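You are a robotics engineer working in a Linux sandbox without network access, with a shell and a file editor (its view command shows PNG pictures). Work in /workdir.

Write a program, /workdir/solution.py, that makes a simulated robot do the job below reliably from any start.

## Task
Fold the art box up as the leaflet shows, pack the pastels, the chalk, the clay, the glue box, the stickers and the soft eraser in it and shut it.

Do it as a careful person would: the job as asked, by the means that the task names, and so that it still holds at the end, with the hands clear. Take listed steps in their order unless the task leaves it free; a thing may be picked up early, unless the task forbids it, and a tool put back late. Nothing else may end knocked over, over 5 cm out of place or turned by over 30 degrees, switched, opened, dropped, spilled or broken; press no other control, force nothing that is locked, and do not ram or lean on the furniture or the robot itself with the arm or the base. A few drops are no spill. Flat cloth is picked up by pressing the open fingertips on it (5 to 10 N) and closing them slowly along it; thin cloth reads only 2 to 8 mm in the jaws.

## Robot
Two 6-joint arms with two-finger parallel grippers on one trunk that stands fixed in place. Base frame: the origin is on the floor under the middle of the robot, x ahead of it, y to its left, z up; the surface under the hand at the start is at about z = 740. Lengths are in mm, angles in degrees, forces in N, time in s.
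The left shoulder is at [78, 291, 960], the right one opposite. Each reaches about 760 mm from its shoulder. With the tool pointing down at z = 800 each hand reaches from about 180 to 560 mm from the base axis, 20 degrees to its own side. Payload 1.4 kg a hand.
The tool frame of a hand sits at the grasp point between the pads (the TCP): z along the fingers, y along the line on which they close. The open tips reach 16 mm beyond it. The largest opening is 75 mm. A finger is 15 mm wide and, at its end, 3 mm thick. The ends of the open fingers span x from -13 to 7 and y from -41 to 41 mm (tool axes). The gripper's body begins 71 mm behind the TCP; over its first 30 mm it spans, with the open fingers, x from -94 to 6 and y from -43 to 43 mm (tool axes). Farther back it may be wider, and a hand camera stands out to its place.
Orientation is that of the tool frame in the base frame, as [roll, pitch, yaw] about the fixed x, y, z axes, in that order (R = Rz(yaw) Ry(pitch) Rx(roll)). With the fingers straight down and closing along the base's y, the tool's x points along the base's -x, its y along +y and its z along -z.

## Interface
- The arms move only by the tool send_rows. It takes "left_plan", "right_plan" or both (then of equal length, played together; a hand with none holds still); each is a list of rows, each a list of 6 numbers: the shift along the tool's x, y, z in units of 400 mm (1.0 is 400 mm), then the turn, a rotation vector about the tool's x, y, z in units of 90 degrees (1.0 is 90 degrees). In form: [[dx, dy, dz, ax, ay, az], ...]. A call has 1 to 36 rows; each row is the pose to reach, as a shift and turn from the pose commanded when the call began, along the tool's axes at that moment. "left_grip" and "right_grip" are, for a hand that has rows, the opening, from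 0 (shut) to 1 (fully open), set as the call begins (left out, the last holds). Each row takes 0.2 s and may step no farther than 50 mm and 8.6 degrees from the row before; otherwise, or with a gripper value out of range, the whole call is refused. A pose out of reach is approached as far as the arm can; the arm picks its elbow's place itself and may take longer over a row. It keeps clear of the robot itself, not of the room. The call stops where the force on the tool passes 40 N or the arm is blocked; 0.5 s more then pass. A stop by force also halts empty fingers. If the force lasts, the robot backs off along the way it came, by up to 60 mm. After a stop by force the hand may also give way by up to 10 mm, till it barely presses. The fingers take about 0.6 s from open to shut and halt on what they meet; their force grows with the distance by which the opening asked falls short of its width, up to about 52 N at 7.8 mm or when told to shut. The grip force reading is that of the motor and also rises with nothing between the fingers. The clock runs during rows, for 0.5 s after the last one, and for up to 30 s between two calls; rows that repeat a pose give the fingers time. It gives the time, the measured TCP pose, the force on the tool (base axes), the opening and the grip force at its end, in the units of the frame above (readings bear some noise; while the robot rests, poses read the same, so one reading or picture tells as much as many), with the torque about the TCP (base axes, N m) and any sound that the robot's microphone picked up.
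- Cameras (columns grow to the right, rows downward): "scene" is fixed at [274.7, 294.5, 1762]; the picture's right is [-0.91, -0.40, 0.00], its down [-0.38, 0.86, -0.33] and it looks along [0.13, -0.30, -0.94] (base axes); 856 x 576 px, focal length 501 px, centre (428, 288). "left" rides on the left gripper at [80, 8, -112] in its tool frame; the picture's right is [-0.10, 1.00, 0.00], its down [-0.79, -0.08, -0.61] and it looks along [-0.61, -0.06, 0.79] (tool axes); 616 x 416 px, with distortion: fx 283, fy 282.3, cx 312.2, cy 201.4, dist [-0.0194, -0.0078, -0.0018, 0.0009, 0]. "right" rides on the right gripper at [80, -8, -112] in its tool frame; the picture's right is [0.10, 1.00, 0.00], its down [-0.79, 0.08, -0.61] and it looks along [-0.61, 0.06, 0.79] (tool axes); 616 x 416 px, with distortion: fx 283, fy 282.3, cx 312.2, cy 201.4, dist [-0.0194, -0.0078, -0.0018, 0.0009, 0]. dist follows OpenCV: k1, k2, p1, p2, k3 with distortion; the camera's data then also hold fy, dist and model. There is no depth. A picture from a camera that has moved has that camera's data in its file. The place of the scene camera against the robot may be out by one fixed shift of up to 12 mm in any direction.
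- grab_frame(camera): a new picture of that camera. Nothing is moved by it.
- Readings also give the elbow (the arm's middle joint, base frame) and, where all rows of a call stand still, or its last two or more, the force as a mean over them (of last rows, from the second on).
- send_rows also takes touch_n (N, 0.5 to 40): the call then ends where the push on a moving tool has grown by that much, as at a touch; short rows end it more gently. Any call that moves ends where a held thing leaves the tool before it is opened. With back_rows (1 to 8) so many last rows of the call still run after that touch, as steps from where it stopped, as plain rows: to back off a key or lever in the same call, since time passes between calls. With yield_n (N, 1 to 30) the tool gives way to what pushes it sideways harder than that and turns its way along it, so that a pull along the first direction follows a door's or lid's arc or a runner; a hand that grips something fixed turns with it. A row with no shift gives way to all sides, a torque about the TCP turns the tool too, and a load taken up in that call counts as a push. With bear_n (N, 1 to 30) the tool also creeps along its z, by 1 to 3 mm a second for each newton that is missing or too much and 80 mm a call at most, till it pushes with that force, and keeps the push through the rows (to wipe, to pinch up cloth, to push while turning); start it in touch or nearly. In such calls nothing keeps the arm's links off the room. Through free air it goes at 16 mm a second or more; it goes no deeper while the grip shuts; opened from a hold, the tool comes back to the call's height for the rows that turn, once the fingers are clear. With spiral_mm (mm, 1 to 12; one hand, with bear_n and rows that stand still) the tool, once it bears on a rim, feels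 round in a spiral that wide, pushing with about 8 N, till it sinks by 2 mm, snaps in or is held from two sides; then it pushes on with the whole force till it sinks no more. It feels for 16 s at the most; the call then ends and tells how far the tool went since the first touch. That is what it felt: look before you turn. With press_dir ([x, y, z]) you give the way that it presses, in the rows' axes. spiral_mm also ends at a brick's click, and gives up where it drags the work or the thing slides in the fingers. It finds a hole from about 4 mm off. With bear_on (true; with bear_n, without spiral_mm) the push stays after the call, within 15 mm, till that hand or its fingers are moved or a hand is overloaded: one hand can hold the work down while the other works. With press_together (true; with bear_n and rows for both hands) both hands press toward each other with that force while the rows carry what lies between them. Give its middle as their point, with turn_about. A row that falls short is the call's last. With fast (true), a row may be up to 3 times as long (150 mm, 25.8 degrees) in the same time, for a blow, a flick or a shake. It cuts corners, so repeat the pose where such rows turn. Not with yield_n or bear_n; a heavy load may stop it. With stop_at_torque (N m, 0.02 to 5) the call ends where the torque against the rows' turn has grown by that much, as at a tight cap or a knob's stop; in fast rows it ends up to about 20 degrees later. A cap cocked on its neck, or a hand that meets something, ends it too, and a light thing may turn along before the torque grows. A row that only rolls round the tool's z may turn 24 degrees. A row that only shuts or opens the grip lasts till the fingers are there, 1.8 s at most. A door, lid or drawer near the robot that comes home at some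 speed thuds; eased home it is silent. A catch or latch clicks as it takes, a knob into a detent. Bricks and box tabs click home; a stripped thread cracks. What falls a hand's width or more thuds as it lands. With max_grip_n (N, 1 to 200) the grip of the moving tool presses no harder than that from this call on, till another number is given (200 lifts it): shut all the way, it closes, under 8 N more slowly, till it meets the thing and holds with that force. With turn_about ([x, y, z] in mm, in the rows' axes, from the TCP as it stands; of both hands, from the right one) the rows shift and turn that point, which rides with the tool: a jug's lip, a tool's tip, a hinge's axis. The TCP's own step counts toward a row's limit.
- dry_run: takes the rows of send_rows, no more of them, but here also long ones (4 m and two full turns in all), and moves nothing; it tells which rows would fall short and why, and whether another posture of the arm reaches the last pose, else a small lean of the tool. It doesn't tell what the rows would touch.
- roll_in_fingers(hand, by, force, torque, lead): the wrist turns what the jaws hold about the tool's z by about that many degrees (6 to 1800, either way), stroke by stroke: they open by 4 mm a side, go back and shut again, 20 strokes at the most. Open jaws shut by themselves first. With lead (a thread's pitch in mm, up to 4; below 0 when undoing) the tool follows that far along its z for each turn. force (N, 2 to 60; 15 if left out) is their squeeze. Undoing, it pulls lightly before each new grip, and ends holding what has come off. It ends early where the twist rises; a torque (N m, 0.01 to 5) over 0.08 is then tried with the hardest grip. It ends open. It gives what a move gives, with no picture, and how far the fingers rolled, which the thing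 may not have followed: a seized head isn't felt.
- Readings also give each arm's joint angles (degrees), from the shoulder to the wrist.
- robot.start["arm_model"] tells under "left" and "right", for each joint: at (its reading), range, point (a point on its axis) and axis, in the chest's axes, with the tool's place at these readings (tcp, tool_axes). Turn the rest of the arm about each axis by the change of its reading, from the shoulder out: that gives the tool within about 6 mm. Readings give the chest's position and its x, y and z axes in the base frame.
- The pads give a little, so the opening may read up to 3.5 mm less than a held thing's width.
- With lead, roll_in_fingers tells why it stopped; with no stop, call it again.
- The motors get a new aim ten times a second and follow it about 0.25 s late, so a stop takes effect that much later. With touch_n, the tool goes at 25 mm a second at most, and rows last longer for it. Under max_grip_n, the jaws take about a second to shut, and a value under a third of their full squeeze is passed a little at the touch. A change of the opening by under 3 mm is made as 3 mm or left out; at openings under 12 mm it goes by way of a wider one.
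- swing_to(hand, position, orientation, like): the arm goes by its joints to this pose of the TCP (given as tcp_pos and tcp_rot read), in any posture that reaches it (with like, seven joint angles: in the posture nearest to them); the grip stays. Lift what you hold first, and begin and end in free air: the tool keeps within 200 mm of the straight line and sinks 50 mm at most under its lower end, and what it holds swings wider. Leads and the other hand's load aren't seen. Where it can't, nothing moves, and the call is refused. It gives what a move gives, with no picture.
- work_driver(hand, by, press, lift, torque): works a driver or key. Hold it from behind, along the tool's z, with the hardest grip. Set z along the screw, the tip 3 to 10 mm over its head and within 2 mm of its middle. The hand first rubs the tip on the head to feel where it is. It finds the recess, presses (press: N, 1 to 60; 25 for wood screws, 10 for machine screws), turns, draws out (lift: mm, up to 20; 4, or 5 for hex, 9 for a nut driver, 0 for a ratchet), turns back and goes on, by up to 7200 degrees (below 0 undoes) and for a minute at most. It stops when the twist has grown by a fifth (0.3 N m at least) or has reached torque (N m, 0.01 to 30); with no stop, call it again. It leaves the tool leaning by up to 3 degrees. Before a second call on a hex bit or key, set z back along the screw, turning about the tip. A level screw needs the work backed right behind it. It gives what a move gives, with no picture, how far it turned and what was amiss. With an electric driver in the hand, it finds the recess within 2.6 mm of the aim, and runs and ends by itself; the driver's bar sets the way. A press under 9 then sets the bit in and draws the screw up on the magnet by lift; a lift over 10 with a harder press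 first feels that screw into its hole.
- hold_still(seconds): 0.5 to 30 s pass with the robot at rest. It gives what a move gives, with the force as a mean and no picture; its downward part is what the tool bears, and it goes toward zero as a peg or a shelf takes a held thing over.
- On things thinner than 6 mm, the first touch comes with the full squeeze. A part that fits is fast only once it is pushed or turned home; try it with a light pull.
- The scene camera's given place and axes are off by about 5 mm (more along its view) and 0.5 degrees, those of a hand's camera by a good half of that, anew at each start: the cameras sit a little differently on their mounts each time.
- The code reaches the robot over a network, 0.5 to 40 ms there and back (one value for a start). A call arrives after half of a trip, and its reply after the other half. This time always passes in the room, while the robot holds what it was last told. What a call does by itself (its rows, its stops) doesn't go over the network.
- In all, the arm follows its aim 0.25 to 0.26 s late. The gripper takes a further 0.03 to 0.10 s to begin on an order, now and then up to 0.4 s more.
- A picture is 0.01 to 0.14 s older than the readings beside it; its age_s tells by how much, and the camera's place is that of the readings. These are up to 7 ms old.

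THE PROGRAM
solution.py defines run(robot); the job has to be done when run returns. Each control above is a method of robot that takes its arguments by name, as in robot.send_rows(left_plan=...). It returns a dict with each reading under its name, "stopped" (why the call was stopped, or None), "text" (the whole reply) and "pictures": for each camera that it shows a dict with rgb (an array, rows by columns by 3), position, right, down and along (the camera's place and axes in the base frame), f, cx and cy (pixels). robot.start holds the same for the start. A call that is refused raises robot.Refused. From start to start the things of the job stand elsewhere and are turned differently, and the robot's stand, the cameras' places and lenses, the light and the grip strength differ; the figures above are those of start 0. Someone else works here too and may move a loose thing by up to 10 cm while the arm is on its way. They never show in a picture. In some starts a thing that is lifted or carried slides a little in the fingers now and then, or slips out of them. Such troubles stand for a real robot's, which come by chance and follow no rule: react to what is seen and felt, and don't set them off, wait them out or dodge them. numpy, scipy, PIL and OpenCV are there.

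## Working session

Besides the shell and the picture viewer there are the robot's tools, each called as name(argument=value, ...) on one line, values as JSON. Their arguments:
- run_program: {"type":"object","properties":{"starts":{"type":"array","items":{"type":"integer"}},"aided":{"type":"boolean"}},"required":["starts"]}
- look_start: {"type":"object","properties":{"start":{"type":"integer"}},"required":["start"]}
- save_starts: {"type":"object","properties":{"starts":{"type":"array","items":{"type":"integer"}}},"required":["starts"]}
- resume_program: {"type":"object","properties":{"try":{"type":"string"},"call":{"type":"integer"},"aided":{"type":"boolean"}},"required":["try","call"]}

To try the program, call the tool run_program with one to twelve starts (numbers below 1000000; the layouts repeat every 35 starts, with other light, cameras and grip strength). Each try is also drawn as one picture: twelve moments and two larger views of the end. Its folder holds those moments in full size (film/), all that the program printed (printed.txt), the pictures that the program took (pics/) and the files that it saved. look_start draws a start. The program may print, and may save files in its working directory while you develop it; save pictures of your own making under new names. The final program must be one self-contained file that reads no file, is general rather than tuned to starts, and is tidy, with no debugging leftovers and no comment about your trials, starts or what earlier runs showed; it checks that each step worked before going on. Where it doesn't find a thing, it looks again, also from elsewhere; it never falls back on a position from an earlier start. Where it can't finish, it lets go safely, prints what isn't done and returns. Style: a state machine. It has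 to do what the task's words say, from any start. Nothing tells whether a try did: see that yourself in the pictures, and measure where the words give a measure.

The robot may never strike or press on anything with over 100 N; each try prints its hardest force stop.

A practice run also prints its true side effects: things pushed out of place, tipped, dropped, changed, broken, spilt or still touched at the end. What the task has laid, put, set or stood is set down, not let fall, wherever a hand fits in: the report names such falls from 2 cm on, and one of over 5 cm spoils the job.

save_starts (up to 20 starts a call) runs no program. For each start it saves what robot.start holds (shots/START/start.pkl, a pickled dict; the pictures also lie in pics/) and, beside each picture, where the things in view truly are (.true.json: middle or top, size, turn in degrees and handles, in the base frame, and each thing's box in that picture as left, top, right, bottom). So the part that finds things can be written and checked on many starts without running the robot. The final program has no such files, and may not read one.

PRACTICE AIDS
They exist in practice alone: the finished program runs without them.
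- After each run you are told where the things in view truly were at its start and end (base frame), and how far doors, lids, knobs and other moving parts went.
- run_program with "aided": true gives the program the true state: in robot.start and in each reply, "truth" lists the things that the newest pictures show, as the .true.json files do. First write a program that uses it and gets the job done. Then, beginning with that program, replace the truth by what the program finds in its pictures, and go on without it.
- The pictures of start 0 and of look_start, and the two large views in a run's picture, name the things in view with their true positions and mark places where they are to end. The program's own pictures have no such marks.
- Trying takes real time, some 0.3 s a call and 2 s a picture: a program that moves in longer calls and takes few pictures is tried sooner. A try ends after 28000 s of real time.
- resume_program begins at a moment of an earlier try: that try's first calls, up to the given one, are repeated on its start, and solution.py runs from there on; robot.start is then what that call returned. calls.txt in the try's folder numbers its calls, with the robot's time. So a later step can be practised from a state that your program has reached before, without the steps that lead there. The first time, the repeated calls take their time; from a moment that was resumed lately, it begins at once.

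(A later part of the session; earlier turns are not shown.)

run_program(starts=[3024,3025,3026,3027,3028,3029,3030,3031,3032,3033,3034], aided=false)

```text
start 3024: the program ran to its end; ended at 870 s after 485 calls; force stops 0; side effects: none; picture: runs/106_start3024/film.png
truly, at the start (base frame, mm): art box middle [403.0, -8.0, 741.0], turned 13.0 degrees; pastels middle [376.0, 423.0, 748.0], turned -135.0 degrees; art box inside top [402.0, -6.0, 743.0], turned 13.0 degrees; chalk middle [529.0, 366.0, 750.0], turned 22.0 degrees; clay middle [485.0, 473.0, 749.0], turned 177.0 degrees; glue box middle [393.0, -315.0, 750.0], turned -177.0 degrees; stickers middle [608.0, -388.0, 750.0], turned 114.0 degrees; soft eraser middle [532.0, -308.0, 748.0], turned -16.0 degrees; art box left front ear middle [303.0, -146.0, 741.0], turned to -0.0 degrees (shut 90.0, open 0.0); art box left side middle [278.0, -36.0, 741.0], turned to 0.0 degrees (shut 90.0, open 0.0); art box front wall middle [428.0, -119.0, 741.0], turned to -0.0 degrees (shut 90.0, open 0.0); art box wall top middle [435.0, -148.0, 741.0], turned to -0.0 degrees (shut 90.0, open 0.0); art box inner wall middle [441.0, -176.0, 741.0], turned to -0.0 degrees (shut 90.0, open 0.0); art box left back ear middle [253.0, 73.0, 741.0], turned to 0.0 degrees (shut 90.0, open 0.0); art box left lid wing middle [238.0, 185.0, 741.0], turned to 0.0 degrees (shut 90.0, open 0.0); art box back wall middle [378.0, 102.0, 741.0], turned to -0.0 degrees (shut 90.0, open 0.0)
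truly, at the end (base frame, mm): art box inside top [375.0, -40.0, 743.0], turned 10.0 degrees; art box wall top middle [389.0, -124.0, 795.0], turned to 88.3 degrees (shut 90.0, open 0.0); art box front wall middle [389.0, -127.0, 768.0], turned to 89.5 degrees (shut 90.0, open 0.0); art box inner wall middle [388.0, -120.0, 769.0], turned to 90.9 degrees (shut 90.0, open 0.0); art box lid flap middle [387.0, -115.0, 767.0], turned to 85.7 degrees (shut 90.0, open 0.0); art box left side middle [275.0, -58.0, 768.0], turned to 89.8 degrees (shut 90.0, open 0.0); art box back wall middle [360.0, 45.0, 768.0], turned to 87.7 degrees (shut 90.0, open 0.0); art box left lid wing middle [278.0, -53.0, 771.0], turned to 88.2 degrees (shut 90.0, open 0.0); art box lid middle [374.0, -34.0, 792.0], turned to 94.1 degrees (shut 90.0, open 0.0); art box right lid wing middle [471.0, -21.0, 771.0], turned to 88.1 degrees (shut 90.0, open 0.0); art box right side middle [475.0, -24.0, 768.0], turned to 89.7 degrees (shut 90.0, open 0.0)
truly, parts that move: art box left front ear turns from 90 (shut) to 0 (open) degrees: -0 at the start, -76.4 to 144.6 on the way, 89.6 at the end; art box left side turns from 90 (shut) to 0 (open) degrees: 0 at the start, 0 to 160.6 on the way, 89.8 at the end; art box front wall turns from 90 (shut) to 0 (open) degrees: -0 at the start, -0 to 90.5 on the way, 89.5 at the end; art box wall top turns from 90 (shut) to 0 (open) degrees: -0 at the start, -0 to 97.2 on the way, 88.3 at the end; art box inner wall turns from 90 (shut) to 0 (open) degrees: -0 at the start, -0 to 120.5 on the way, 90.9 at the end; art box left back ear turns from 90 (shut) to 0 (open) degrees: 0 at the start, -76.4 to 172 on the way, 89.9 at the end; art box left lid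 wing turns from 90 (shut) to 0 (open) degrees: 0 at the start, 0 to 150.3 on the way, 88.2 at the end; art box back wall turns from 90 (shut) to 0 (open) degrees: -0 at the start, -1.9 to 90.5 on the way, 87.7 at the end
The box is folded up, packed and shut.

start 3025: the program ran to its end; ended at 964 s after 541 calls; force stops 0; side effects: none; picture: runs/106_start3025/film.png
truly, at the start (base frame, mm): art box middle [398.0, -75.0, 741.0], turned 10.0 degrees; pastels middle [432.0, 431.0, 748.0], turned -141.0 degrees; art box inside top [398.0, -73.0, 743.0], turned 10.0 degrees; chalk middle [446.0, 319.0, 750.0], turned -176.0 degrees; clay middle [551.0, 182.0, 749.0], turned 129.0 degrees; glue box middle [322.0, -381.0, 750.0], turned 33.0 degrees; stickers middle [505.0, -386.0, 750.0], turned 54.0 degrees; soft eraser middle [516.0, -298.0, 748.0], turned 26.0 degrees; art box left front ear middle [291.0, -208.0, 741.0], turned to -0.0 degrees (shut 90.0, open 0.0); art box wall top middle [423.0, -216.0, 741.0], turned to -0.0 degrees (shut 90.0, open 0.0); art box front wall middle [418.0, -187.0, 741.0], turned to -0.0 degrees (shut 90.0, open 0.0); art box inner wall middle [428.0, -245.0, 741.0], turned to -0.0 degrees (shut 90.0, open 0.0); art box left side middle [272.0, -97.0, 741.0], turned to 0.0 degrees (shut 90.0, open 0.0); art box right front ear middle [544.0, -164.0, 741.0], turned to -0.0 degrees (shut 90.0, open 0.0); art box left back ear middle [253.0, 14.0, 741.0], turned to 0.0 degrees (shut 90.0, open 0.0); art box right side middle [525.0, -53.0, 741.0], turned to 0.0 degrees (shut 90.0, open 0.0)
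truly, at the end (base frame, mm): art box wall top middle [387.0, -123.0, 795.0], turned to 89.2 degrees (shut 90.0, open 0.0); art box front wall middle [388.0, -126.0, 768.0], turned to 89.5 degrees (shut 90.0, open 0.0); art box inner wall middle [387.0, -119.0, 769.0], turned to 90.0 degrees (shut 90.0, open 0.0); art box lid flap middle [386.0, -115.0, 767.0], turned to 85.7 degrees (shut 90.0, open 0.0); art box back wall middle [360.0, 46.0, 768.0], turned to 87.7 degrees (shut 90.0, open 0.0); art box left side middle [273.0, -57.0, 768.0], turned to 89.7 degrees (shut 90.0, open 0.0); art box left lid wing middle [278.0, -52.0, 771.0], turned to 90.9 degrees (shut 90.0, open 0.0); art box lid middle [373.0, -33.0, 792.0], turned to 94.1 degrees (shut 90.0, open 0.0); art box right lid wing middle [468.0, -20.0, 771.0], turned to 91.3 degrees (shut 90.0, open 0.0); art box right side middle [474.0, -24.0, 768.0], turned to 89.7 degrees (shut 90.0, open 0.0)
truly, parts that move: art box left front ear turns from 90 (shut) to 0 (open) degrees: -0 at the start, -77.4 to 144.9 on the way, 89.6 at the end; art box wall top turns from 90 (shut) to 0 (open) degrees: -0 at the start, -0 to 97.4 on the way, 89.2 at the end; art box front wall turns from 90 (shut) to 0 (open) degrees: -0 at the start, -0 to 90.5 on the way, 89.5 at the end; art box inner wall turns from 90 (shut) to 0 (open) degrees: -0 at the start, -0 to 120.2 on the way, 90 at the end; art box left side turns from 90 (shut) to 0 (open) degrees: 0 at the start, -0.1 to 160.9 on the way, 89.7 at the end; art box right front ear turns from 90 (shut) to 0 (open) degrees: -0 at the start, -74.2 to 146.1 on the way, 89.6 at the end; art box left back ear turns from 90 (shut) to 0 (open) degrees: 0 at the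 start, -77.3 to 172 on the way, 89.5 at the end; art box right side turns from 90 (shut) to 0 (open) degrees: 0 at the start, 0 to 160.3 on the way, 89.7 at the end
The box is folded up, packed and shut.

start 3026: the program ran to its end; ended at 984 s after 552 calls; force stops 0; side effects: none; picture: runs/106_start3026/film.png
truly, at the start (base frame, mm): art box middle [413.0, -116.0, 741.0], turned 26.0 degrees; pastels middle [370.0, 312.0, 748.0], turned -41.0 degrees; art box inside top [413.0, -114.0, 743.0], turned 26.0 degrees; chalk middle [500.0, 343.0, 750.0], turned 82.0 degrees; clay middle [652.0, 404.0, 749.0], turned -50.0 degrees; glue box middle [652.0, -415.0, 750.0], turned 164.0 degrees; stickers middle [485.0, -396.0, 750.0], turned 83.0 degrees; soft eraser middle [301.0, -321.0, 748.0], turned 56.0 degrees; art box left side middle [298.0, -172.0, 741.0], turned to 0.0 degrees (shut 90.0, open 0.0); art box left front ear middle [347.0, -273.0, 741.0], turned to -0.0 degrees (shut 90.0, open 0.0); art box front wall middle [463.0, -218.0, 741.0], turned to -0.0 degrees (shut 90.0, open 0.0); art box left back ear middle [249.0, -70.0, 741.0], turned to 0.0 degrees (shut 90.0, open 0.0); art box wall top middle [476.0, -244.0, 741.0], turned to -0.0 degrees (shut 90.0, open 0.0); art box back wall middle [364.0, -14.0, 741.0], turned to -0.0 degrees (shut 90.0, open 0.0); art box inner wall middle [489.0, -271.0, 741.0], turned to -0.0 degrees (shut 90.0, open 0.0); art box right side middle [529.0, -60.0, 741.0], turned to 0.0 degrees (shut 90.0, open 0.0)
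truly, at the end (base frame, mm): art box wall top middle [437.0, -169.0, 795.0], turned to 90.4 degrees (shut 90.0, open 0.0); art box front wall middle [437.0, -172.0, 768.0], turned to 89.5 degrees (shut 90.0, open 0.0); art box inner wall middle [436.0, -165.0, 768.0], turned to 88.8 degrees (shut 90.0, open 0.0); art box lid flap middle [435.0, -161.0, 768.0], turned to 86.1 degrees (shut 90.0, open 0.0); art box left side middle [323.0, -103.0, 768.0], turned to 90.0 degrees (shut 90.0, open 0.0); art box left lid wing middle [327.0, -98.0, 772.0], turned to 91.0 degrees (shut 90.0, open 0.0); art box lid middle [422.0, -80.0, 792.0], turned to 93.7 degrees (shut 90.0, open 0.0); art box right lid wing middle [517.0, -66.0, 772.0], turned to 91.5 degrees (shut 90.0, open 0.0); art box right side middle [523.0, -70.0, 768.0], turned to 89.7 degrees (shut 90.0, open 0.0); art box back wall middle [408.0, 0.0, 768.0], turned to 87.7 degrees (shut 90.0, open 0.0)
truly, parts that move: art box left side turns from 90 (shut) to 0 (open) degrees: 0 at the start, 0 to 161.2 on the way, 90 at the end; art box left front ear turns from 90 (shut) to 0 (open) degrees: -0 at the start, -78.5 to 145 on the way, 89.6 at the end; art box front wall turns from 90 (shut) to 0 (open) degrees: -0 at the start, -0 to 90.5 on the way, 89.5 at the end; art box left back ear turns from 90 (shut) to 0 (open) degrees: 0 at the start, -78.5 to 172 on the way, 90.7 at the end; art box wall top turns from 90 (shut) to 0 (open) degrees: -0 at the start, -0 to 97.4 on the way, 90.4 at the end; art box back wall turns from 90 (shut) to 0 (open) degrees: -0 at the start, -2 to 90.5 on the way, 87.7 at the end; art box inner wall turns from 90 (shut) to 0 (open) degrees: -0 at the start, -0 to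 120 on the way, 88.8 at the end; art box right side turns from 90 (shut) to 0 (open) degrees: 0 at the start, 0 to 160.9 on the way, 89.7 at the end
The box is folded up, packed and shut.

start 3027: the program ran to its end; ended at 927 s after 508 calls; force stops 0; side effects: none; picture: runs/106_start3027/film.png
truly, at the start (base frame, mm): art box middle [388.0, -19.0, 741.0], turned 33.0 degrees; pastels middle [285.0, 435.0, 748.0], turned 178.0 degrees; art box inside top [387.0, -18.0, 743.0], turned 33.0 degrees; chalk middle [553.0, 328.0, 750.0], turned 92.0 degrees; clay middle [459.0, 424.0, 749.0], turned 20.0 degrees; glue box middle [310.0, -338.0, 750.0], turned 4.0 degrees; stickers middle [481.0, -402.0, 750.0], turned 2.0 degrees; soft eraser middle [403.0, -310.0, 748.0], turned 119.0 degrees; art box lid middle [267.0, 167.0, 741.0], turned to -0.0 degrees (shut 90.0, open 0.0); art box back wall middle [326.0, 76.0, 741.0], turned to -0.0 degrees (shut 90.0, open 0.0); art box left side middle [280.0, -89.0, 741.0], turned to 0.0 degrees (shut 90.0, open 0.0); art box right lid wing middle [364.0, 234.0, 741.0], turned to 0.0 degrees (shut 90.0, open 0.0); art box right back ear middle [434.0, 145.0, 741.0], turned to 0.0 degrees (shut 90.0, open 0.0); art box left back ear middle [219.0, 6.0, 741.0], turned to 0.0 degrees (shut 90.0, open 0.0); art box left lid wing middle [167.0, 105.0, 741.0], turned to 0.0 degrees (shut 90.0, open 0.0); art box lid flap middle [211.0, 253.0, 741.0], turned to 0.0 degrees (shut 90.0, open 0.0)
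truly, at the end (base frame, mm): art box wall top middle [387.0, -118.0, 795.0], turned to 85.3 degrees (shut 90.0, open 0.0); art box front wall middle [387.0, -121.0, 768.0], turned to 89.5 degrees (shut 90.0, open 0.0); art box inner wall middle [386.0, -114.0, 769.0], turned to 93.9 degrees (shut 90.0, open 0.0); art box lid flap middle [386.0, -110.0, 766.0], turned to 85.5 degrees (shut 90.0, open 0.0); art box back wall middle [360.0, 51.0, 768.0], turned to 88.0 degrees (shut 90.0, open 0.0); art box left side middle [273.0, -51.0, 768.0], turned to 89.7 degrees (shut 90.0, open 0.0); art box left lid wing middle [277.0, -46.0, 770.0], turned to 88.1 degrees (shut 90.0, open 0.0); art box lid middle [373.0, -29.0, 791.0], turned to 94.3 degrees (shut 90.0, open 0.0); art box right lid wing middle [470.0, -16.0, 770.0], turned to 88.2 degrees (shut 90.0, open 0.0); art box right side middle [474.0, -20.0, 768.0], turned to 89.7 degrees (shut 90.0, open 0.0); art kit leaflet middle [721.0, -125.0, 873.0], turned -107.0 degrees
truly, parts that move: art box lid turns from 90 (shut) to 0 (open) degrees: -0 at the start, -1.8 to 94.6 on the way, 94.3 at the end; art box back wall turns from 90 (shut) to 0 (open) degrees: -0 at the start, -0.2 to 90.5 on the way, 88 at the end; art box left side turns from 90 (shut) to 0 (open) degrees: 0 at the start, 0 to 160.9 on the way, 89.7 at the end; art box right lid wing turns from 90 (shut) to 0 (open) degrees: 0 at the start, -0.3 to 150.2 on the way, 88.2 at the end; art box right back ear turns from 90 (shut) to 0 (open) degrees: 0 at the start, -75.3 to 172 on the way, 90.7 at the end; art box left back ear turns from 90 (shut) to 0 (open) degrees: 0 at the start, -77.3 to 172 on the way, 89.8 at the end; art box left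 lid wing turns from 90 (shut) to 0 (open) degrees: 0 at the start, 0 to 149.6 on the way, 88.1 at the end; art box lid flap turns from 90 (shut) to 0 (open) degrees: 0 at the start, -0.2 to 149.1 on the way, 85.5 at the end
The box is folded up, packed and shut.

start 3028: the program ran to its end; ended at 872 s after 497 calls; force stops 0; side effects: none; picture: runs/106_start3028/film.png
truly, at the start (base frame, mm): art box middle [391.0, 58.0, 741.0], turned 0.0 degrees; pastels middle [464.0, 501.0, 748.0], turned 71.0 degrees; art box inside top [391.0, 59.0, 743.0], turned 0.0 degrees; chalk middle [658.0, 325.0, 750.0], turned -161.0 degrees; clay middle [620.0, 460.0, 749.0], turned 82.0 degrees; glue box middle [668.0, -281.0, 750.0], turned -37.0 degrees; stickers middle [513.0, -237.0, 750.0], turned -68.0 degrees; soft eraser middle [329.0, -288.0, 748.0], turned -168.0 degrees; art box left front ear middle [263.0, -55.0, 741.0], turned to -0.0 degrees (shut 90.0, open 0.0); art box wall top middle [391.0, -85.0, 741.0], turned to -0.0 degrees (shut 90.0, open 0.0); art box front wall middle [391.0, -56.0, 741.0], turned to -0.0 degrees (shut 90.0, open 0.0); art box inner wall middle [391.0, -115.0, 741.0], turned to -0.0 degrees (shut 90.0, open 0.0); art box left side middle [263.0, 58.0, 741.0], turned to 0.0 degrees (shut 90.0, open 0.0); art box right front ear middle [519.0, -55.0, 741.0], turned to -0.0 degrees (shut 90.0, open 0.0); art box right side middle [519.0, 58.0, 741.0], turned to 0.0 degrees (shut 90.0, open 0.0); art box left back ear middle [263.0, 170.0, 741.0], turned to 0.0 degrees (shut 90.0, open 0.0)
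truly, at the end (base frame, mm): art box inside top [373.0, -41.0, 743.0], turned 9.0 degrees; art box wall top middle [387.0, -125.0, 795.0], turned to 85.7 degrees (shut 90.0, open 0.0); art box front wall middle [387.0, -128.0, 768.0], turned to 89.5 degrees (shut 90.0, open 0.0); art box inner wall middle [386.0, -121.0, 769.0], turned to 93.5 degrees (shut 90.0, open 0.0); art box lid flap middle [385.0, -116.0, 766.0], turned to 85.4 degrees (shut 90.0, open 0.0); art box left side middle [273.0, -59.0, 768.0], turned to 89.7 degrees (shut 90.0, open 0.0); art box left lid wing middle [276.0, -54.0, 770.0], turned to 88.1 degrees (shut 90.0, open 0.0); art box lid middle [372.0, -35.0, 791.0], turned to 94.4 degrees (shut 90.0, open 0.0); art box back wall middle [359.0, 44.0, 768.0], turned to 87.9 degrees (shut 90.0, open 0.0); art box right lid wing middle [468.0, -22.0, 770.0], turned to 91.1 degrees (shut 90.0, open 0.0); art box right side middle [473.0, -26.0, 768.0], turned to 89.7 degrees (shut 90.0, open 0.0)
truly, parts that move: art box left front ear turns from 90 (shut) to 0 (open) degrees: -0 at the start, -78.1 to 144.7 on the way, 89.6 at the end; art box wall top turns from 90 (shut) to 0 (open) degrees: -0 at the start, -0 to 96.4 on the way, 85.7 at the end; art box front wall turns from 90 (shut) to 0 (open) degrees: -0 at the start, -0 to 90.5 on the way, 89.5 at the end; art box inner wall turns from 90 (shut) to 0 (open) degrees: -0 at the start, -0 to 120.9 on the way, 93.5 at the end; art box left side turns from 90 (shut) to 0 (open) degrees: 0 at the start, 0 to 161.1 on the way, 89.7 at the end; art box right front ear turns from 90 (shut) to 0 (open) degrees: -0 at the start, -75.6 to 145.8 on the way, 89.6 at the end; art box right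 side turns from 90 (shut) to 0 (open) degrees: 0 at the start, 0 to 160.5 on the way, 89.7 at the end; art box left back ear turns from 90 (shut) to 0 (open) degrees: 0 at the start, -78.1 to 172 on the way, 89.6 at the end
The box is folded up, packed and shut.

start 3029: the program ran to its end; ended at 933 s after 507 calls; force stops 0; side effects: none; picture: runs/106_start3029/film.png
truly, at the start (base frame, mm): art box middle [503.0, -105.0, 741.0], turned -13.0 degrees; pastels middle [371.0, 359.0, 748.0], turned 46.0 degrees; art box inside top [503.0, -103.0, 743.0], turned -13.0 degrees; chalk middle [490.0, 315.0, 750.0], turned -165.0 degrees; clay middle [389.0, 228.0, 749.0], turned 109.0 degrees; glue box middle [514.0, -483.0, 750.0], turned -155.0 degrees; stickers middle [756.0, -469.0, 750.0], turned -60.0 degrees; soft eraser middle [618.0, -385.0, 748.0], turned 51.0 degrees; art box inner wall middle [464.0, -273.0, 741.0], turned to -0.0 degrees (shut 90.0, open 0.0); art box left front ear middle [353.0, -186.0, 741.0], turned to -0.0 degrees (shut 90.0, open 0.0); art box left lid wing middle [439.0, 140.0, 741.0], turned to 0.0 degrees (shut 90.0, open 0.0); art box wall top middle [471.0, -244.0, 741.0], turned to -0.0 degrees (shut 90.0, open 0.0); art box lid flap middle [576.0, 211.0, 741.0], turned to 0.0 degrees (shut 90.0, open 0.0); art box front wall middle [477.0, -215.0, 741.0], turned to -0.0 degrees (shut 90.0, open 0.0)
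truly, at the end (base frame, mm): art box inside top [399.0, -61.0, 743.0], turned 10.0 degrees; art box wall top middle [414.0, -145.0, 795.0], turned to 89.6 degrees (shut 90.0, open 0.0); art box front wall middle [414.0, -149.0, 768.0], turned to 89.5 degrees (shut 90.0, open 0.0); art box inner wall middle [413.0, -141.0, 768.0], turned to 89.6 degrees (shut 90.0, open 0.0); art box lid flap middle [412.0, -137.0, 766.0], turned to 85.3 degrees (shut 90.0, open 0.0); art box left side middle [300.0, -80.0, 768.0], turned to 89.7 degrees (shut 90.0, open 0.0); art box left lid wing middle [304.0, -75.0, 771.0], turned to 90.7 degrees (shut 90.0, open 0.0); art box lid middle [398.0, -56.0, 791.0], turned to 94.5 degrees (shut 90.0, open 0.0); art box back wall middle [385.0, 23.0, 768.0], turned to 87.8 degrees (shut 90.0, open 0.0); art box right side middle [500.0, -46.0, 768.0], turned to 89.7 degrees (shut 90.0, open 0.0)
truly, parts that move: art box inner wall turns from 90 (shut) to 0 (open) degrees: -0 at the start, -0 to 120.2 on the way, 89.6 at the end; art box left front ear turns from 90 (shut) to 0 (open) degrees: -0 at the start, -77.6 to 145.1 on the way, 89.6 at the end; art box left lid wing turns from 90 (shut) to 0 (open) degrees: 0 at the start, -0.1 to 154.4 on the way, 90.7 at the end; art box wall top turns from 90 (shut) to 0 (open) degrees: -0 at the start, -0 to 97.5 on the way, 89.6 at the end; art box lid flap turns from 90 (shut) to 0 (open) degrees: 0 at the start, -0.5 to 148.7 on the way, 85.3 at the end; art box front wall turns from 90 (shut) to 0 (open) degrees: -0 at the start, -0 to 90.5 on the way, 89.5 at the end; art box left back ear turns from 90 (shut) to 0 (open) degrees: 0 at the start, -77.6 to 172 on the way, 89.5 at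 the end; art box lid turns from 90 (shut) to 0 (open) degrees: 0 at the start, -1.5 to 94.6 on the way, 94.5 at the end
The box is folded up, packed and shut.

start 3030: the program ran to its end; ended at 915 s after 487 calls; force stops 0; side effects: none; picture: runs/106_start3030/film.png
truly, at the start (base frame, mm): art box middle [421.0, -136.0, 741.0], turned -25.0 degrees; pastels middle [622.0, 241.0, 748.0], turned 16.0 degrees; art box inside top [422.0, -134.0, 743.0], turned -25.0 degrees; chalk middle [446.0, 326.0, 750.0], turned 128.0 degrees; clay middle [467.0, 427.0, 749.0], turned 37.0 degrees; glue box middle [300.0, -379.0, 750.0], turned 158.0 degrees; stickers middle [565.0, -382.0, 750.0], turned -81.0 degrees; soft eraser middle [365.0, -464.0, 748.0], turned 33.0 degrees; art box front wall middle [374.0, -238.0, 741.0], turned to -0.0 degrees (shut 90.0, open 0.0); art box wall top middle [361.0, -266.0, 741.0], turned to -0.0 degrees (shut 90.0, open 0.0); art box inner wall middle [349.0, -292.0, 741.0], turned to -0.0 degrees (shut 90.0, open 0.0); art box left front ear middle [258.0, -184.0, 741.0], turned to -0.0 degrees (shut 90.0, open 0.0); art box left side middle [305.0, -82.0, 741.0], turned to 0.0 degrees (shut 90.0, open 0.0); art box right front ear middle [491.0, -291.0, 741.0], turned to -0.0 degrees (shut 90.0, open 0.0); art box right side middle [538.0, -189.0, 741.0], turned to 0.0 degrees (shut 90.0, open 0.0); art box back wall middle [469.0, -33.0, 741.0], turned to -0.0 degrees (shut 90.0, open 0.0)
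truly, at the end (base frame, mm): art box wall top middle [388.0, -142.0, 795.0], turned to 88.0 degrees (shut 90.0, open 0.0); art box front wall middle [388.0, -145.0, 768.0], turned to 89.5 degrees (shut 90.0, open 0.0); art box inner wall middle [387.0, -138.0, 769.0], turned to 91.2 degrees (shut 90.0, open 0.0); art box lid flap middle [386.0, -134.0, 767.0], turned to 85.7 degrees (shut 90.0, open 0.0); art box left side middle [273.0, -77.0, 768.0], turned to 89.7 degrees (shut 90.0, open 0.0); art box left lid wing middle [276.0, -72.0, 771.0], turned to 88.1 degrees (shut 90.0, open 0.0); art box lid middle [372.0, -53.0, 792.0], turned to 94.1 degrees (shut 90.0, open 0.0); art box back wall middle [359.0, 27.0, 768.0], turned to 87.7 degrees (shut 90.0, open 0.0); art box right lid wing middle [469.0, -39.0, 771.0], turned to 88.5 degrees (shut 90.0, open 0.0); art box right side middle [474.0, -43.0, 768.0], turned to 89.7 degrees (shut 90.0, open 0.0)
truly, parts that move: art box front wall turns from 90 (shut) to 0 (open) degrees: -0 at the start, -0 to 90.5 on the way, 89.5 at the end; art box wall top turns from 90 (shut) to 0 (open) degrees: -0 at the start, -0 to 97.4 on the way, 88 at the end; art box inner wall turns from 90 (shut) to 0 (open) degrees: -0 at the start, -0 to 119.9 on the way, 91.2 at the end; art box left front ear turns from 90 (shut) to 0 (open) degrees: -0 at the start, -77.6 to 144.8 on the way, 89.6 at the end; art box left side turns from 90 (shut) to 0 (open) degrees: 0 at the start, 0 to 160.9 on the way, 89.7 at the end; art box right front ear turns from 90 (shut) to 0 (open) degrees: -0 at the start, -74.8 to 145.8 on the way, 89.6 at the end; art box right side turns from 90 (shut) to 0 (open) degrees: 0 at the start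, 0 to 160.5 on the way, 89.7 at the end; art box back wall turns from 90 (shut) to 0 (open) degrees: -0 at the start, -2.1 to 90.5 on the way, 87.7 at the end
The box is folded up, packed and shut.

start 3031: the program ran to its end; ended at 1025 s after 555 calls; force stops 0; side effects: none; picture: runs/106_start3031/film.png
truly, at the start (base frame, mm): art box middle [521.0, -101.0, 741.0], turned 13.0 degrees; pastels middle [505.0, 368.0, 748.0], turned 43.0 degrees; art box inside top [520.0, -100.0, 743.0], turned 13.0 degrees; chalk middle [744.0, 279.0, 750.0], turned 37.0 degrees; clay middle [345.0, 253.0, 749.0], turned 27.0 degrees; glue box middle [631.0, -330.0, 750.0], turned -28.0 degrees; stickers middle [392.0, -435.0, 750.0], turned 151.0 degrees; soft eraser middle [316.0, -442.0, 748.0], turned 58.0 degrees; art box left side middle [396.0, -131.0, 741.0], turned to 0.0 degrees (shut 90.0, open 0.0); art box left front ear middle [423.0, -241.0, 741.0], turned to -0.0 degrees (shut 90.0, open 0.0); art box left back ear middle [370.0, -22.0, 741.0], turned to 0.0 degrees (shut 90.0, open 0.0); art box lid flap middle [445.0, 215.0, 741.0], turned to 0.0 degrees (shut 90.0, open 0.0); art box left lid wing middle [354.0, 90.0, 741.0], turned to 0.0 degrees (shut 90.0, open 0.0); art box front wall middle [547.0, -211.0, 741.0], turned to -0.0 degrees (shut 90.0, open 0.0); art box back wall middle [494.0, 9.0, 741.0], turned to -0.0 degrees (shut 90.0, open 0.0); art box wall top middle [554.0, -240.0, 741.0], turned to -0.0 degrees (shut 90.0, open 0.0)
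truly, at the end (base frame, mm): art box middle [372.0, -37.0, 741.0], turned 9.0 degrees; art box wall top middle [385.0, -120.0, 795.0], turned to 90.3 degrees (shut 90.0, open 0.0); art box front wall middle [386.0, -123.0, 768.0], turned to 89.5 degrees (shut 90.0, open 0.0); art box inner wall middle [385.0, -116.0, 768.0], turned to 89.0 degrees (shut 90.0, open 0.0); art box lid flap middle [384.0, -112.0, 768.0], turned to 86.0 degrees (shut 90.0, open 0.0); art box back wall middle [358.0, 49.0, 768.0], turned to 87.7 degrees (shut 90.0, open 0.0); art box left side middle [272.0, -54.0, 768.0], turned to 89.7 degrees (shut 90.0, open 0.0); art box left lid wing middle [276.0, -49.0, 772.0], turned to 90.7 degrees (shut 90.0, open 0.0); art box lid middle [371.0, -30.0, 792.0], turned to 93.8 degrees (shut 90.0, open 0.0); art box right lid wing middle [466.0, -18.0, 772.0], turned to 92.0 degrees (shut 90.0, open 0.0); art box right side middle [472.0, -21.0, 768.0], turned to 89.7 degrees (shut 90.0, open 0.0)
truly, parts that move: art box left side turns from 90 (shut) to 0 (open) degrees: 0 at the start, 0 to 161.1 on the way, 89.7 at the end; art box left front ear turns from 90 (shut) to 0 (open) degrees: -0 at the start, -78.1 to 144.9 on the way, 89.8 at the end; art box left back ear turns from 90 (shut) to 0 (open) degrees: 0 at the start, -78 to 172 on the way, 89.5 at the end; art box lid flap turns from 90 (shut) to 0 (open) degrees: 0 at the start, 0 to 149 on the way, 86 at the end; art box left lid wing turns from 90 (shut) to 0 (open) degrees: 0 at the start, 0 to 154.4 on the way, 90.7 at the end; art box front wall turns from 90 (shut) to 0 (open) degrees: -0 at the start, -0 to 90.5 on the way, 89.5 at the end; art box back wall turns from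 90 (shut) to 0 (open) degrees: -0 at the start, -0.4 to 90.5 on the way, 87.7 at the end; art box wall top turns from 90 (shut) to 0 (open) degrees: -0 at the start, -0 to 97.3 on the way, 90.3 at the end
The box is folded up, packed and shut.

start 3032: the program ran to its end; ended at 1030 s after 558 calls; force stops 0; side effects: none; picture: runs/106_start3032/film.png
truly, at the start (base frame, mm): art box middle [367.0, -99.0, 741.0], turned 20.0 degrees; pastels middle [367.0, 368.0, 748.0], turned 18.0 degrees; art box inside top [366.0, -98.0, 743.0], turned 20.0 degrees; chalk middle [525.0, 301.0, 750.0], turned 177.0 degrees; clay middle [529.0, 175.0, 749.0], turned -174.0 degrees; glue box middle [310.0, -465.0, 750.0], turned 67.0 degrees; stickers middle [540.0, -366.0, 750.0], turned 8.0 degrees; soft eraser middle [444.0, -350.0, 748.0], turned -148.0 degrees; art box left front ear middle [285.0, -249.0, 741.0], turned to -0.0 degrees (shut 90.0, open 0.0); art box front wall middle [406.0, -206.0, 741.0], turned to -0.0 degrees (shut 90.0, open 0.0); art box wall top middle [416.0, -234.0, 741.0], turned to -0.0 degrees (shut 90.0, open 0.0); art box inner wall middle [426.0, -261.0, 741.0], turned to -0.0 degrees (shut 90.0, open 0.0); art box left side middle [246.0, -144.0, 741.0], turned to 0.0 degrees (shut 90.0, open 0.0); art box right front ear middle [526.0, -161.0, 741.0], turned to -0.0 degrees (shut 90.0, open 0.0); art box left back ear middle [208.0, -38.0, 741.0], turned to 0.0 degrees (shut 90.0, open 0.0); art box lid flap middle [254.0, 205.0, 741.0], turned to 0.0 degrees (shut 90.0, open 0.0)
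truly, at the end (base frame, mm): art box wall top middle [384.0, -119.0, 795.0], turned to 89.5 degrees (shut 90.0, open 0.0); art box front wall middle [385.0, -122.0, 768.0], turned to 89.5 degrees (shut 90.0, open 0.0); art box inner wall middle [384.0, -115.0, 769.0], turned to 89.7 degrees (shut 90.0, open 0.0); art box lid flap middle [383.0, -111.0, 766.0], turned to 85.2 degrees (shut 90.0, open 0.0); art box left side middle [270.0, -55.0, 768.0], turned to 89.9 degrees (shut 90.0, open 0.0); art box left lid wing middle [273.0, -50.0, 770.0], turned to 88.1 degrees (shut 90.0, open 0.0); art box lid middle [368.0, -30.0, 791.0], turned to 94.6 degrees (shut 90.0, open 0.0); art box back wall middle [354.0, 49.0, 768.0], turned to 87.7 degrees (shut 90.0, open 0.0); art box right side middle [470.0, -19.0, 768.0], turned to 89.7 degrees (shut 90.0, open 0.0)
truly, parts that move: art box left front ear turns from 90 (shut) to 0 (open) degrees: -0 at the start, -77.1 to 145.4 on the way, 89.6 at the end; art box front wall turns from 90 (shut) to 0 (open) degrees: -0 at the start, -0 to 90.5 on the way, 89.5 at the end; art box wall top turns from 90 (shut) to 0 (open) degrees: -0 at the start, -0 to 96.4 on the way, 89.5 at the end; art box inner wall turns from 90 (shut) to 0 (open) degrees: -0 at the start, -0 to 119.6 on the way, 89.7 at the end; art box left side turns from 90 (shut) to 0 (open) degrees: 0 at the start, 0 to 160.8 on the way, 89.9 at the end; art box right front ear turns from 90 (shut) to 0 (open) degrees: -0 at the start, -73.9 to 145.1 on the way, 89.6 at the end; art box left back ear turns from 90 (shut) to 0 (open) degrees: 0 at the start, -77 to 172 on the way, 89.5 at the end; art box lid flap turns from 90 (shut) to 0 (open) degrees: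 0 at the start, -0.3 to 148.7 on the way, 85.2 at the end
back_ears: a move fell short
The box is folded up, packed and shut.

start 3033: the program ran to its end; ended at 945 s after 515 calls; force stops 0; side effects: none; picture: runs/106_start3033/film.png
truly, at the start (base frame, mm): art box middle [450.0, -146.0, 741.0], turned -5.0 degrees; pastels middle [320.0, 320.0, 748.0], turned -11.0 degrees; art box inside top [450.0, -145.0, 743.0], turned -5.0 degrees; chalk middle [648.0, 294.0, 750.0], turned 113.0 degrees; clay middle [432.0, 372.0, 749.0], turned 135.0 degrees; glue box middle [484.0, -450.0, 750.0], turned 136.0 degrees; stickers middle [621.0, -453.0, 750.0], turned 59.0 degrees; soft eraser middle [311.0, -321.0, 748.0], turned 119.0 degrees; art box left side middle [322.0, -136.0, 741.0], turned to 0.0 degrees (shut 90.0, open 0.0); art box left front ear middle [313.0, -248.0, 741.0], turned to -0.0 degrees (shut 90.0, open 0.0); art box left back ear middle [331.0, -24.0, 741.0], turned to 0.0 degrees (shut 90.0, open 0.0); art box front wall middle [440.0, -259.0, 741.0], turned to -0.0 degrees (shut 90.0, open 0.0); art box wall top middle [438.0, -289.0, 741.0], turned to -0.0 degrees (shut 90.0, open 0.0); art box back wall middle [459.0, -34.0, 741.0], turned to -0.0 degrees (shut 90.0, open 0.0); art box inner wall middle [436.0, -318.0, 741.0], turned to -0.0 degrees (shut 90.0, open 0.0); art box left lid wing middle [351.0, 87.0, 741.0], turned to 0.0 degrees (shut 90.0, open 0.0)
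truly, at the end (base frame, mm): art box wall top middle [411.0, -144.0, 795.0], turned to 89.6 degrees (shut 90.0, open 0.0); art box front wall middle [412.0, -148.0, 768.0], turned to 89.5 degrees (shut 90.0, open 0.0); art box inner wall middle [411.0, -141.0, 768.0], turned to 89.6 degrees (shut 90.0, open 0.0); art box lid flap middle [410.0, -136.0, 766.0], turned to 85.3 degrees (shut 90.0, open 0.0); art box left side middle [298.0, -78.0, 768.0], turned to 89.7 degrees (shut 90.0, open 0.0); art box left lid wing middle [301.0, -73.0, 770.0], turned to 88.1 degrees (shut 90.0, open 0.0); art box lid middle [397.0, -55.0, 791.0], turned to 94.5 degrees (shut 90.0, open 0.0); art box back wall middle [385.0, 25.0, 768.0], turned to 87.8 degrees (shut 90.0, open 0.0); art box right lid wing middle [494.0, -42.0, 770.0], turned to 88.3 degrees (shut 90.0, open 0.0); art box right side middle [499.0, -46.0, 768.0], turned to 89.7 degrees (shut 90.0, open 0.0)
truly, parts that move: art box left side turns from 90 (shut) to 0 (open) degrees: 0 at the start, 0 to 161.1 on the way, 89.7 at the end; art box left front ear turns from 90 (shut) to 0 (open) degrees: -0 at the start, -78.2 to 144.4 on the way, 89.6 at the end; art box left back ear turns from 90 (shut) to 0 (open) degrees: 0 at the start, -78.1 to 172 on the way, 89.5 at the end; art box front wall turns from 90 (shut) to 0 (open) degrees: -0 at the start, -0 to 90.5 on the way, 89.5 at the end; art box wall top turns from 90 (shut) to 0 (open) degrees: -0 at the start, -0 to 97.2 on the way, 89.6 at the end; art box back wall turns from 90 (shut) to 0 (open) degrees: -0 at the start, -2.1 to 90.5 on the way, 87.8 at the end; art box inner wall turns from 90 (shut) to 0 (open) degrees: -0 at the start,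 -0 to 119.2 on the way, 89.6 at the end; art box left lid wing turns from 90 (shut) to 0 (open) degrees: 0 at the start, 0 to 149.1 on the way, 88.1 at the end
The box is folded up, packed and shut.

start 3034: the program ran to its end; ended at 1067 s after 596 calls; force stops 0; side effects: none; picture: runs/106_start3034/film.png
truly, at the start (base frame, mm): art box middle [503.0, -173.0, 741.0], turned -14.0 degrees; pastels middle [449.0, 272.0, 748.0], turned -171.0 degrees; art box inside top [504.0, -171.0, 743.0], turned -14.0 degrees; chalk middle [554.0, 245.0, 750.0], turned 90.0 degrees; clay middle [717.0, 295.0, 749.0], turned -135.0 degrees; glue box middle [444.0, -465.0, 750.0], turned -29.0 degrees; stickers middle [687.0, -364.0, 750.0], turned -137.0 degrees; soft eraser middle [741.0, -478.0, 748.0], turned 114.0 degrees; art box left front ear middle [352.0, -252.0, 741.0], turned to -0.0 degrees (shut 90.0, open 0.0); art box left side middle [379.0, -143.0, 741.0], turned to 0.0 degrees (shut 90.0, open 0.0); art box front wall middle [477.0, -283.0, 741.0], turned to -0.0 degrees (shut 90.0, open 0.0); art box wall top middle [470.0, -312.0, 741.0], turned to -0.0 degrees (shut 90.0, open 0.0); art box inner wall middle [463.0, -340.0, 741.0], turned to -0.0 degrees (shut 90.0, open 0.0); art box left back ear middle [405.0, -33.0, 741.0], turned to 0.0 degrees (shut 90.0, open 0.0); art box back wall middle [530.0, -63.0, 741.0], turned to -0.0 degrees (shut 90.0, open 0.0); art box right front ear middle [601.0, -312.0, 741.0], turned to -0.0 degrees (shut 90.0, open 0.0)
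truly, at the end (base frame, mm): art box wall top middle [465.0, -115.0, 795.0], turned to 89.5 degrees (shut 90.0, open 0.0); art box front wall middle [466.0, -118.0, 768.0], turned to 89.5 degrees (shut 90.0, open 0.0); art box inner wall middle [465.0, -111.0, 768.0], turned to 89.7 degrees (shut 90.0, open 0.0); art box lid flap middle [464.0, -107.0, 766.0], turned to 85.4 degrees (shut 90.0, open 0.0); art box left side middle [351.0, -49.0, 768.0], turned to 89.7 degrees (shut 90.0, open 0.0); art box left lid wing middle [355.0, -44.0, 771.0], turned to 88.1 degrees (shut 90.0, open 0.0); art box back wall middle [437.0, 54.0, 768.0], turned to 87.7 degrees (shut 90.0, open 0.0); art box lid middle [451.0, -26.0, 791.0], turned to 94.4 degrees (shut 90.0, open 0.0); art box right lid wing middle [547.0, -12.0, 771.0], turned to 88.5 degrees (shut 90.0, open 0.0); art box right side middle [552.0, -16.0, 768.0], turned to 89.7 degrees (shut 90.0, open 0.0)
truly, parts that move: art box left front ear turns from 90 (shut) to 0 (open) degrees: -0 at the start, -77.7 to 144.6 on the way, 89.6 at the end; art box left side turns from 90 (shut) to 0 (open) degrees: 0 at the start, -2.1 to 161 on the way, 89.7 at the end; art box front wall turns from 90 (shut) to 0 (open) degrees: -0 at the start, -0 to 90.5 on the way, 89.5 at the end; art box wall top turns from 90 (shut) to 0 (open) degrees: -0 at the start, -0 to 97.3 on the way, 89.5 at the end; art box inner wall turns from 90 (shut) to 0 (open) degrees: -0 at the start, -0 to 120.4 on the way, 89.7 at the end; art box left back ear turns from 90 (shut) to 0 (open) degrees: 0 at the start, -77.6 to 172 on the way, 90 at the end; art box back wall turns from 90 (shut) to 0 (open) degrees: -0 at the start, -2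 to 90.5 on the way, 87.7 at the end; art box right front ear turns from 90 (shut) to 0 (open) degrees: -0 at the start, -76.6 to 146 on the way, 89.6 at the end
pack: an arm was stopped in row 16 (left hand): the held thing left the tool; the commanded pose is now the measured one
The box is folded up, packed and shut.
```

```bash
cd /workdir; ls runs | tail -15; cmp solution.py bak/solution_106.py && echo same; wc -l solution.py; sed -n 1,40p dev/ver.py
```

```text
104_start3018
105_start3504
105_start3507
105_start3508
106_start3024
106_start3025
106_start3026
106_start3027
106_start3028
106_start3029
106_start3030
106_start3031
106_start3032
106_start3033
106_start3034
same
2990 solution.py
"""ver.py out.png rundir... : the last pictures that show the contents, and the end"""
import sys,glob,json,numpy as np,cv2
n=lambda f:int(f.split('/')[-1].split('_')[0])
rows=[]
for d in sys.argv[2:]:
    allp=sorted(glob.glob(d+'/pics/*.png'),key=n)
    sc=[f for f in allp if 'scene' in f]
    # the look of the last 'pack' visit: last pair of scene pictures taken one after the other
    k=max(n(b) for a,b in zip(sc,sc[1:]) if n(b)-n(a)==1)
    near=[f for f in allp if k-3<=n(f)<=k+2]
    hand=[f for f in near if 'scene' not in f]
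    fit=lambda f:cv2.resize(cv2.imread(f),(400,270),interpolation=cv2.INTER_AREA)
    row=np.hstack([fit([f for f in near if 'scene' in f][-1]),fit(hand[0]),fit(hand[1]),fit(sorted(glob.glob(d+'/film/*.png'))[-1])])
    cv2.putText(row,d[-4:],(4,20),0,0.7,(0,0,255),2)
    rows.append(row)
cv2.imwrite(sys.argv[1],np.vstack(rows))
```

```bash
cd /workdir; python3 dev/ver.py /tmp/v1.png runs/106_start302[4-7]; python3 dev/ver.py /tmp/v2.png runs/106_start302[89] runs/106_start303[01]; python3 dev/ver.py /tmp/v3.png runs/106_start303[2-4]; ls -la /tmp/v?.png
```

```text
-rw-r--r-- 1 agent agent 2435241 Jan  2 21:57 /tmp/v1.png
-rw-r--r-- 1 agent agent 2497441 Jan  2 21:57 /tmp/v2.png
-rw-r--r-- 1 agent agent 1912642 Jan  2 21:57 /tmp/v3.png
```

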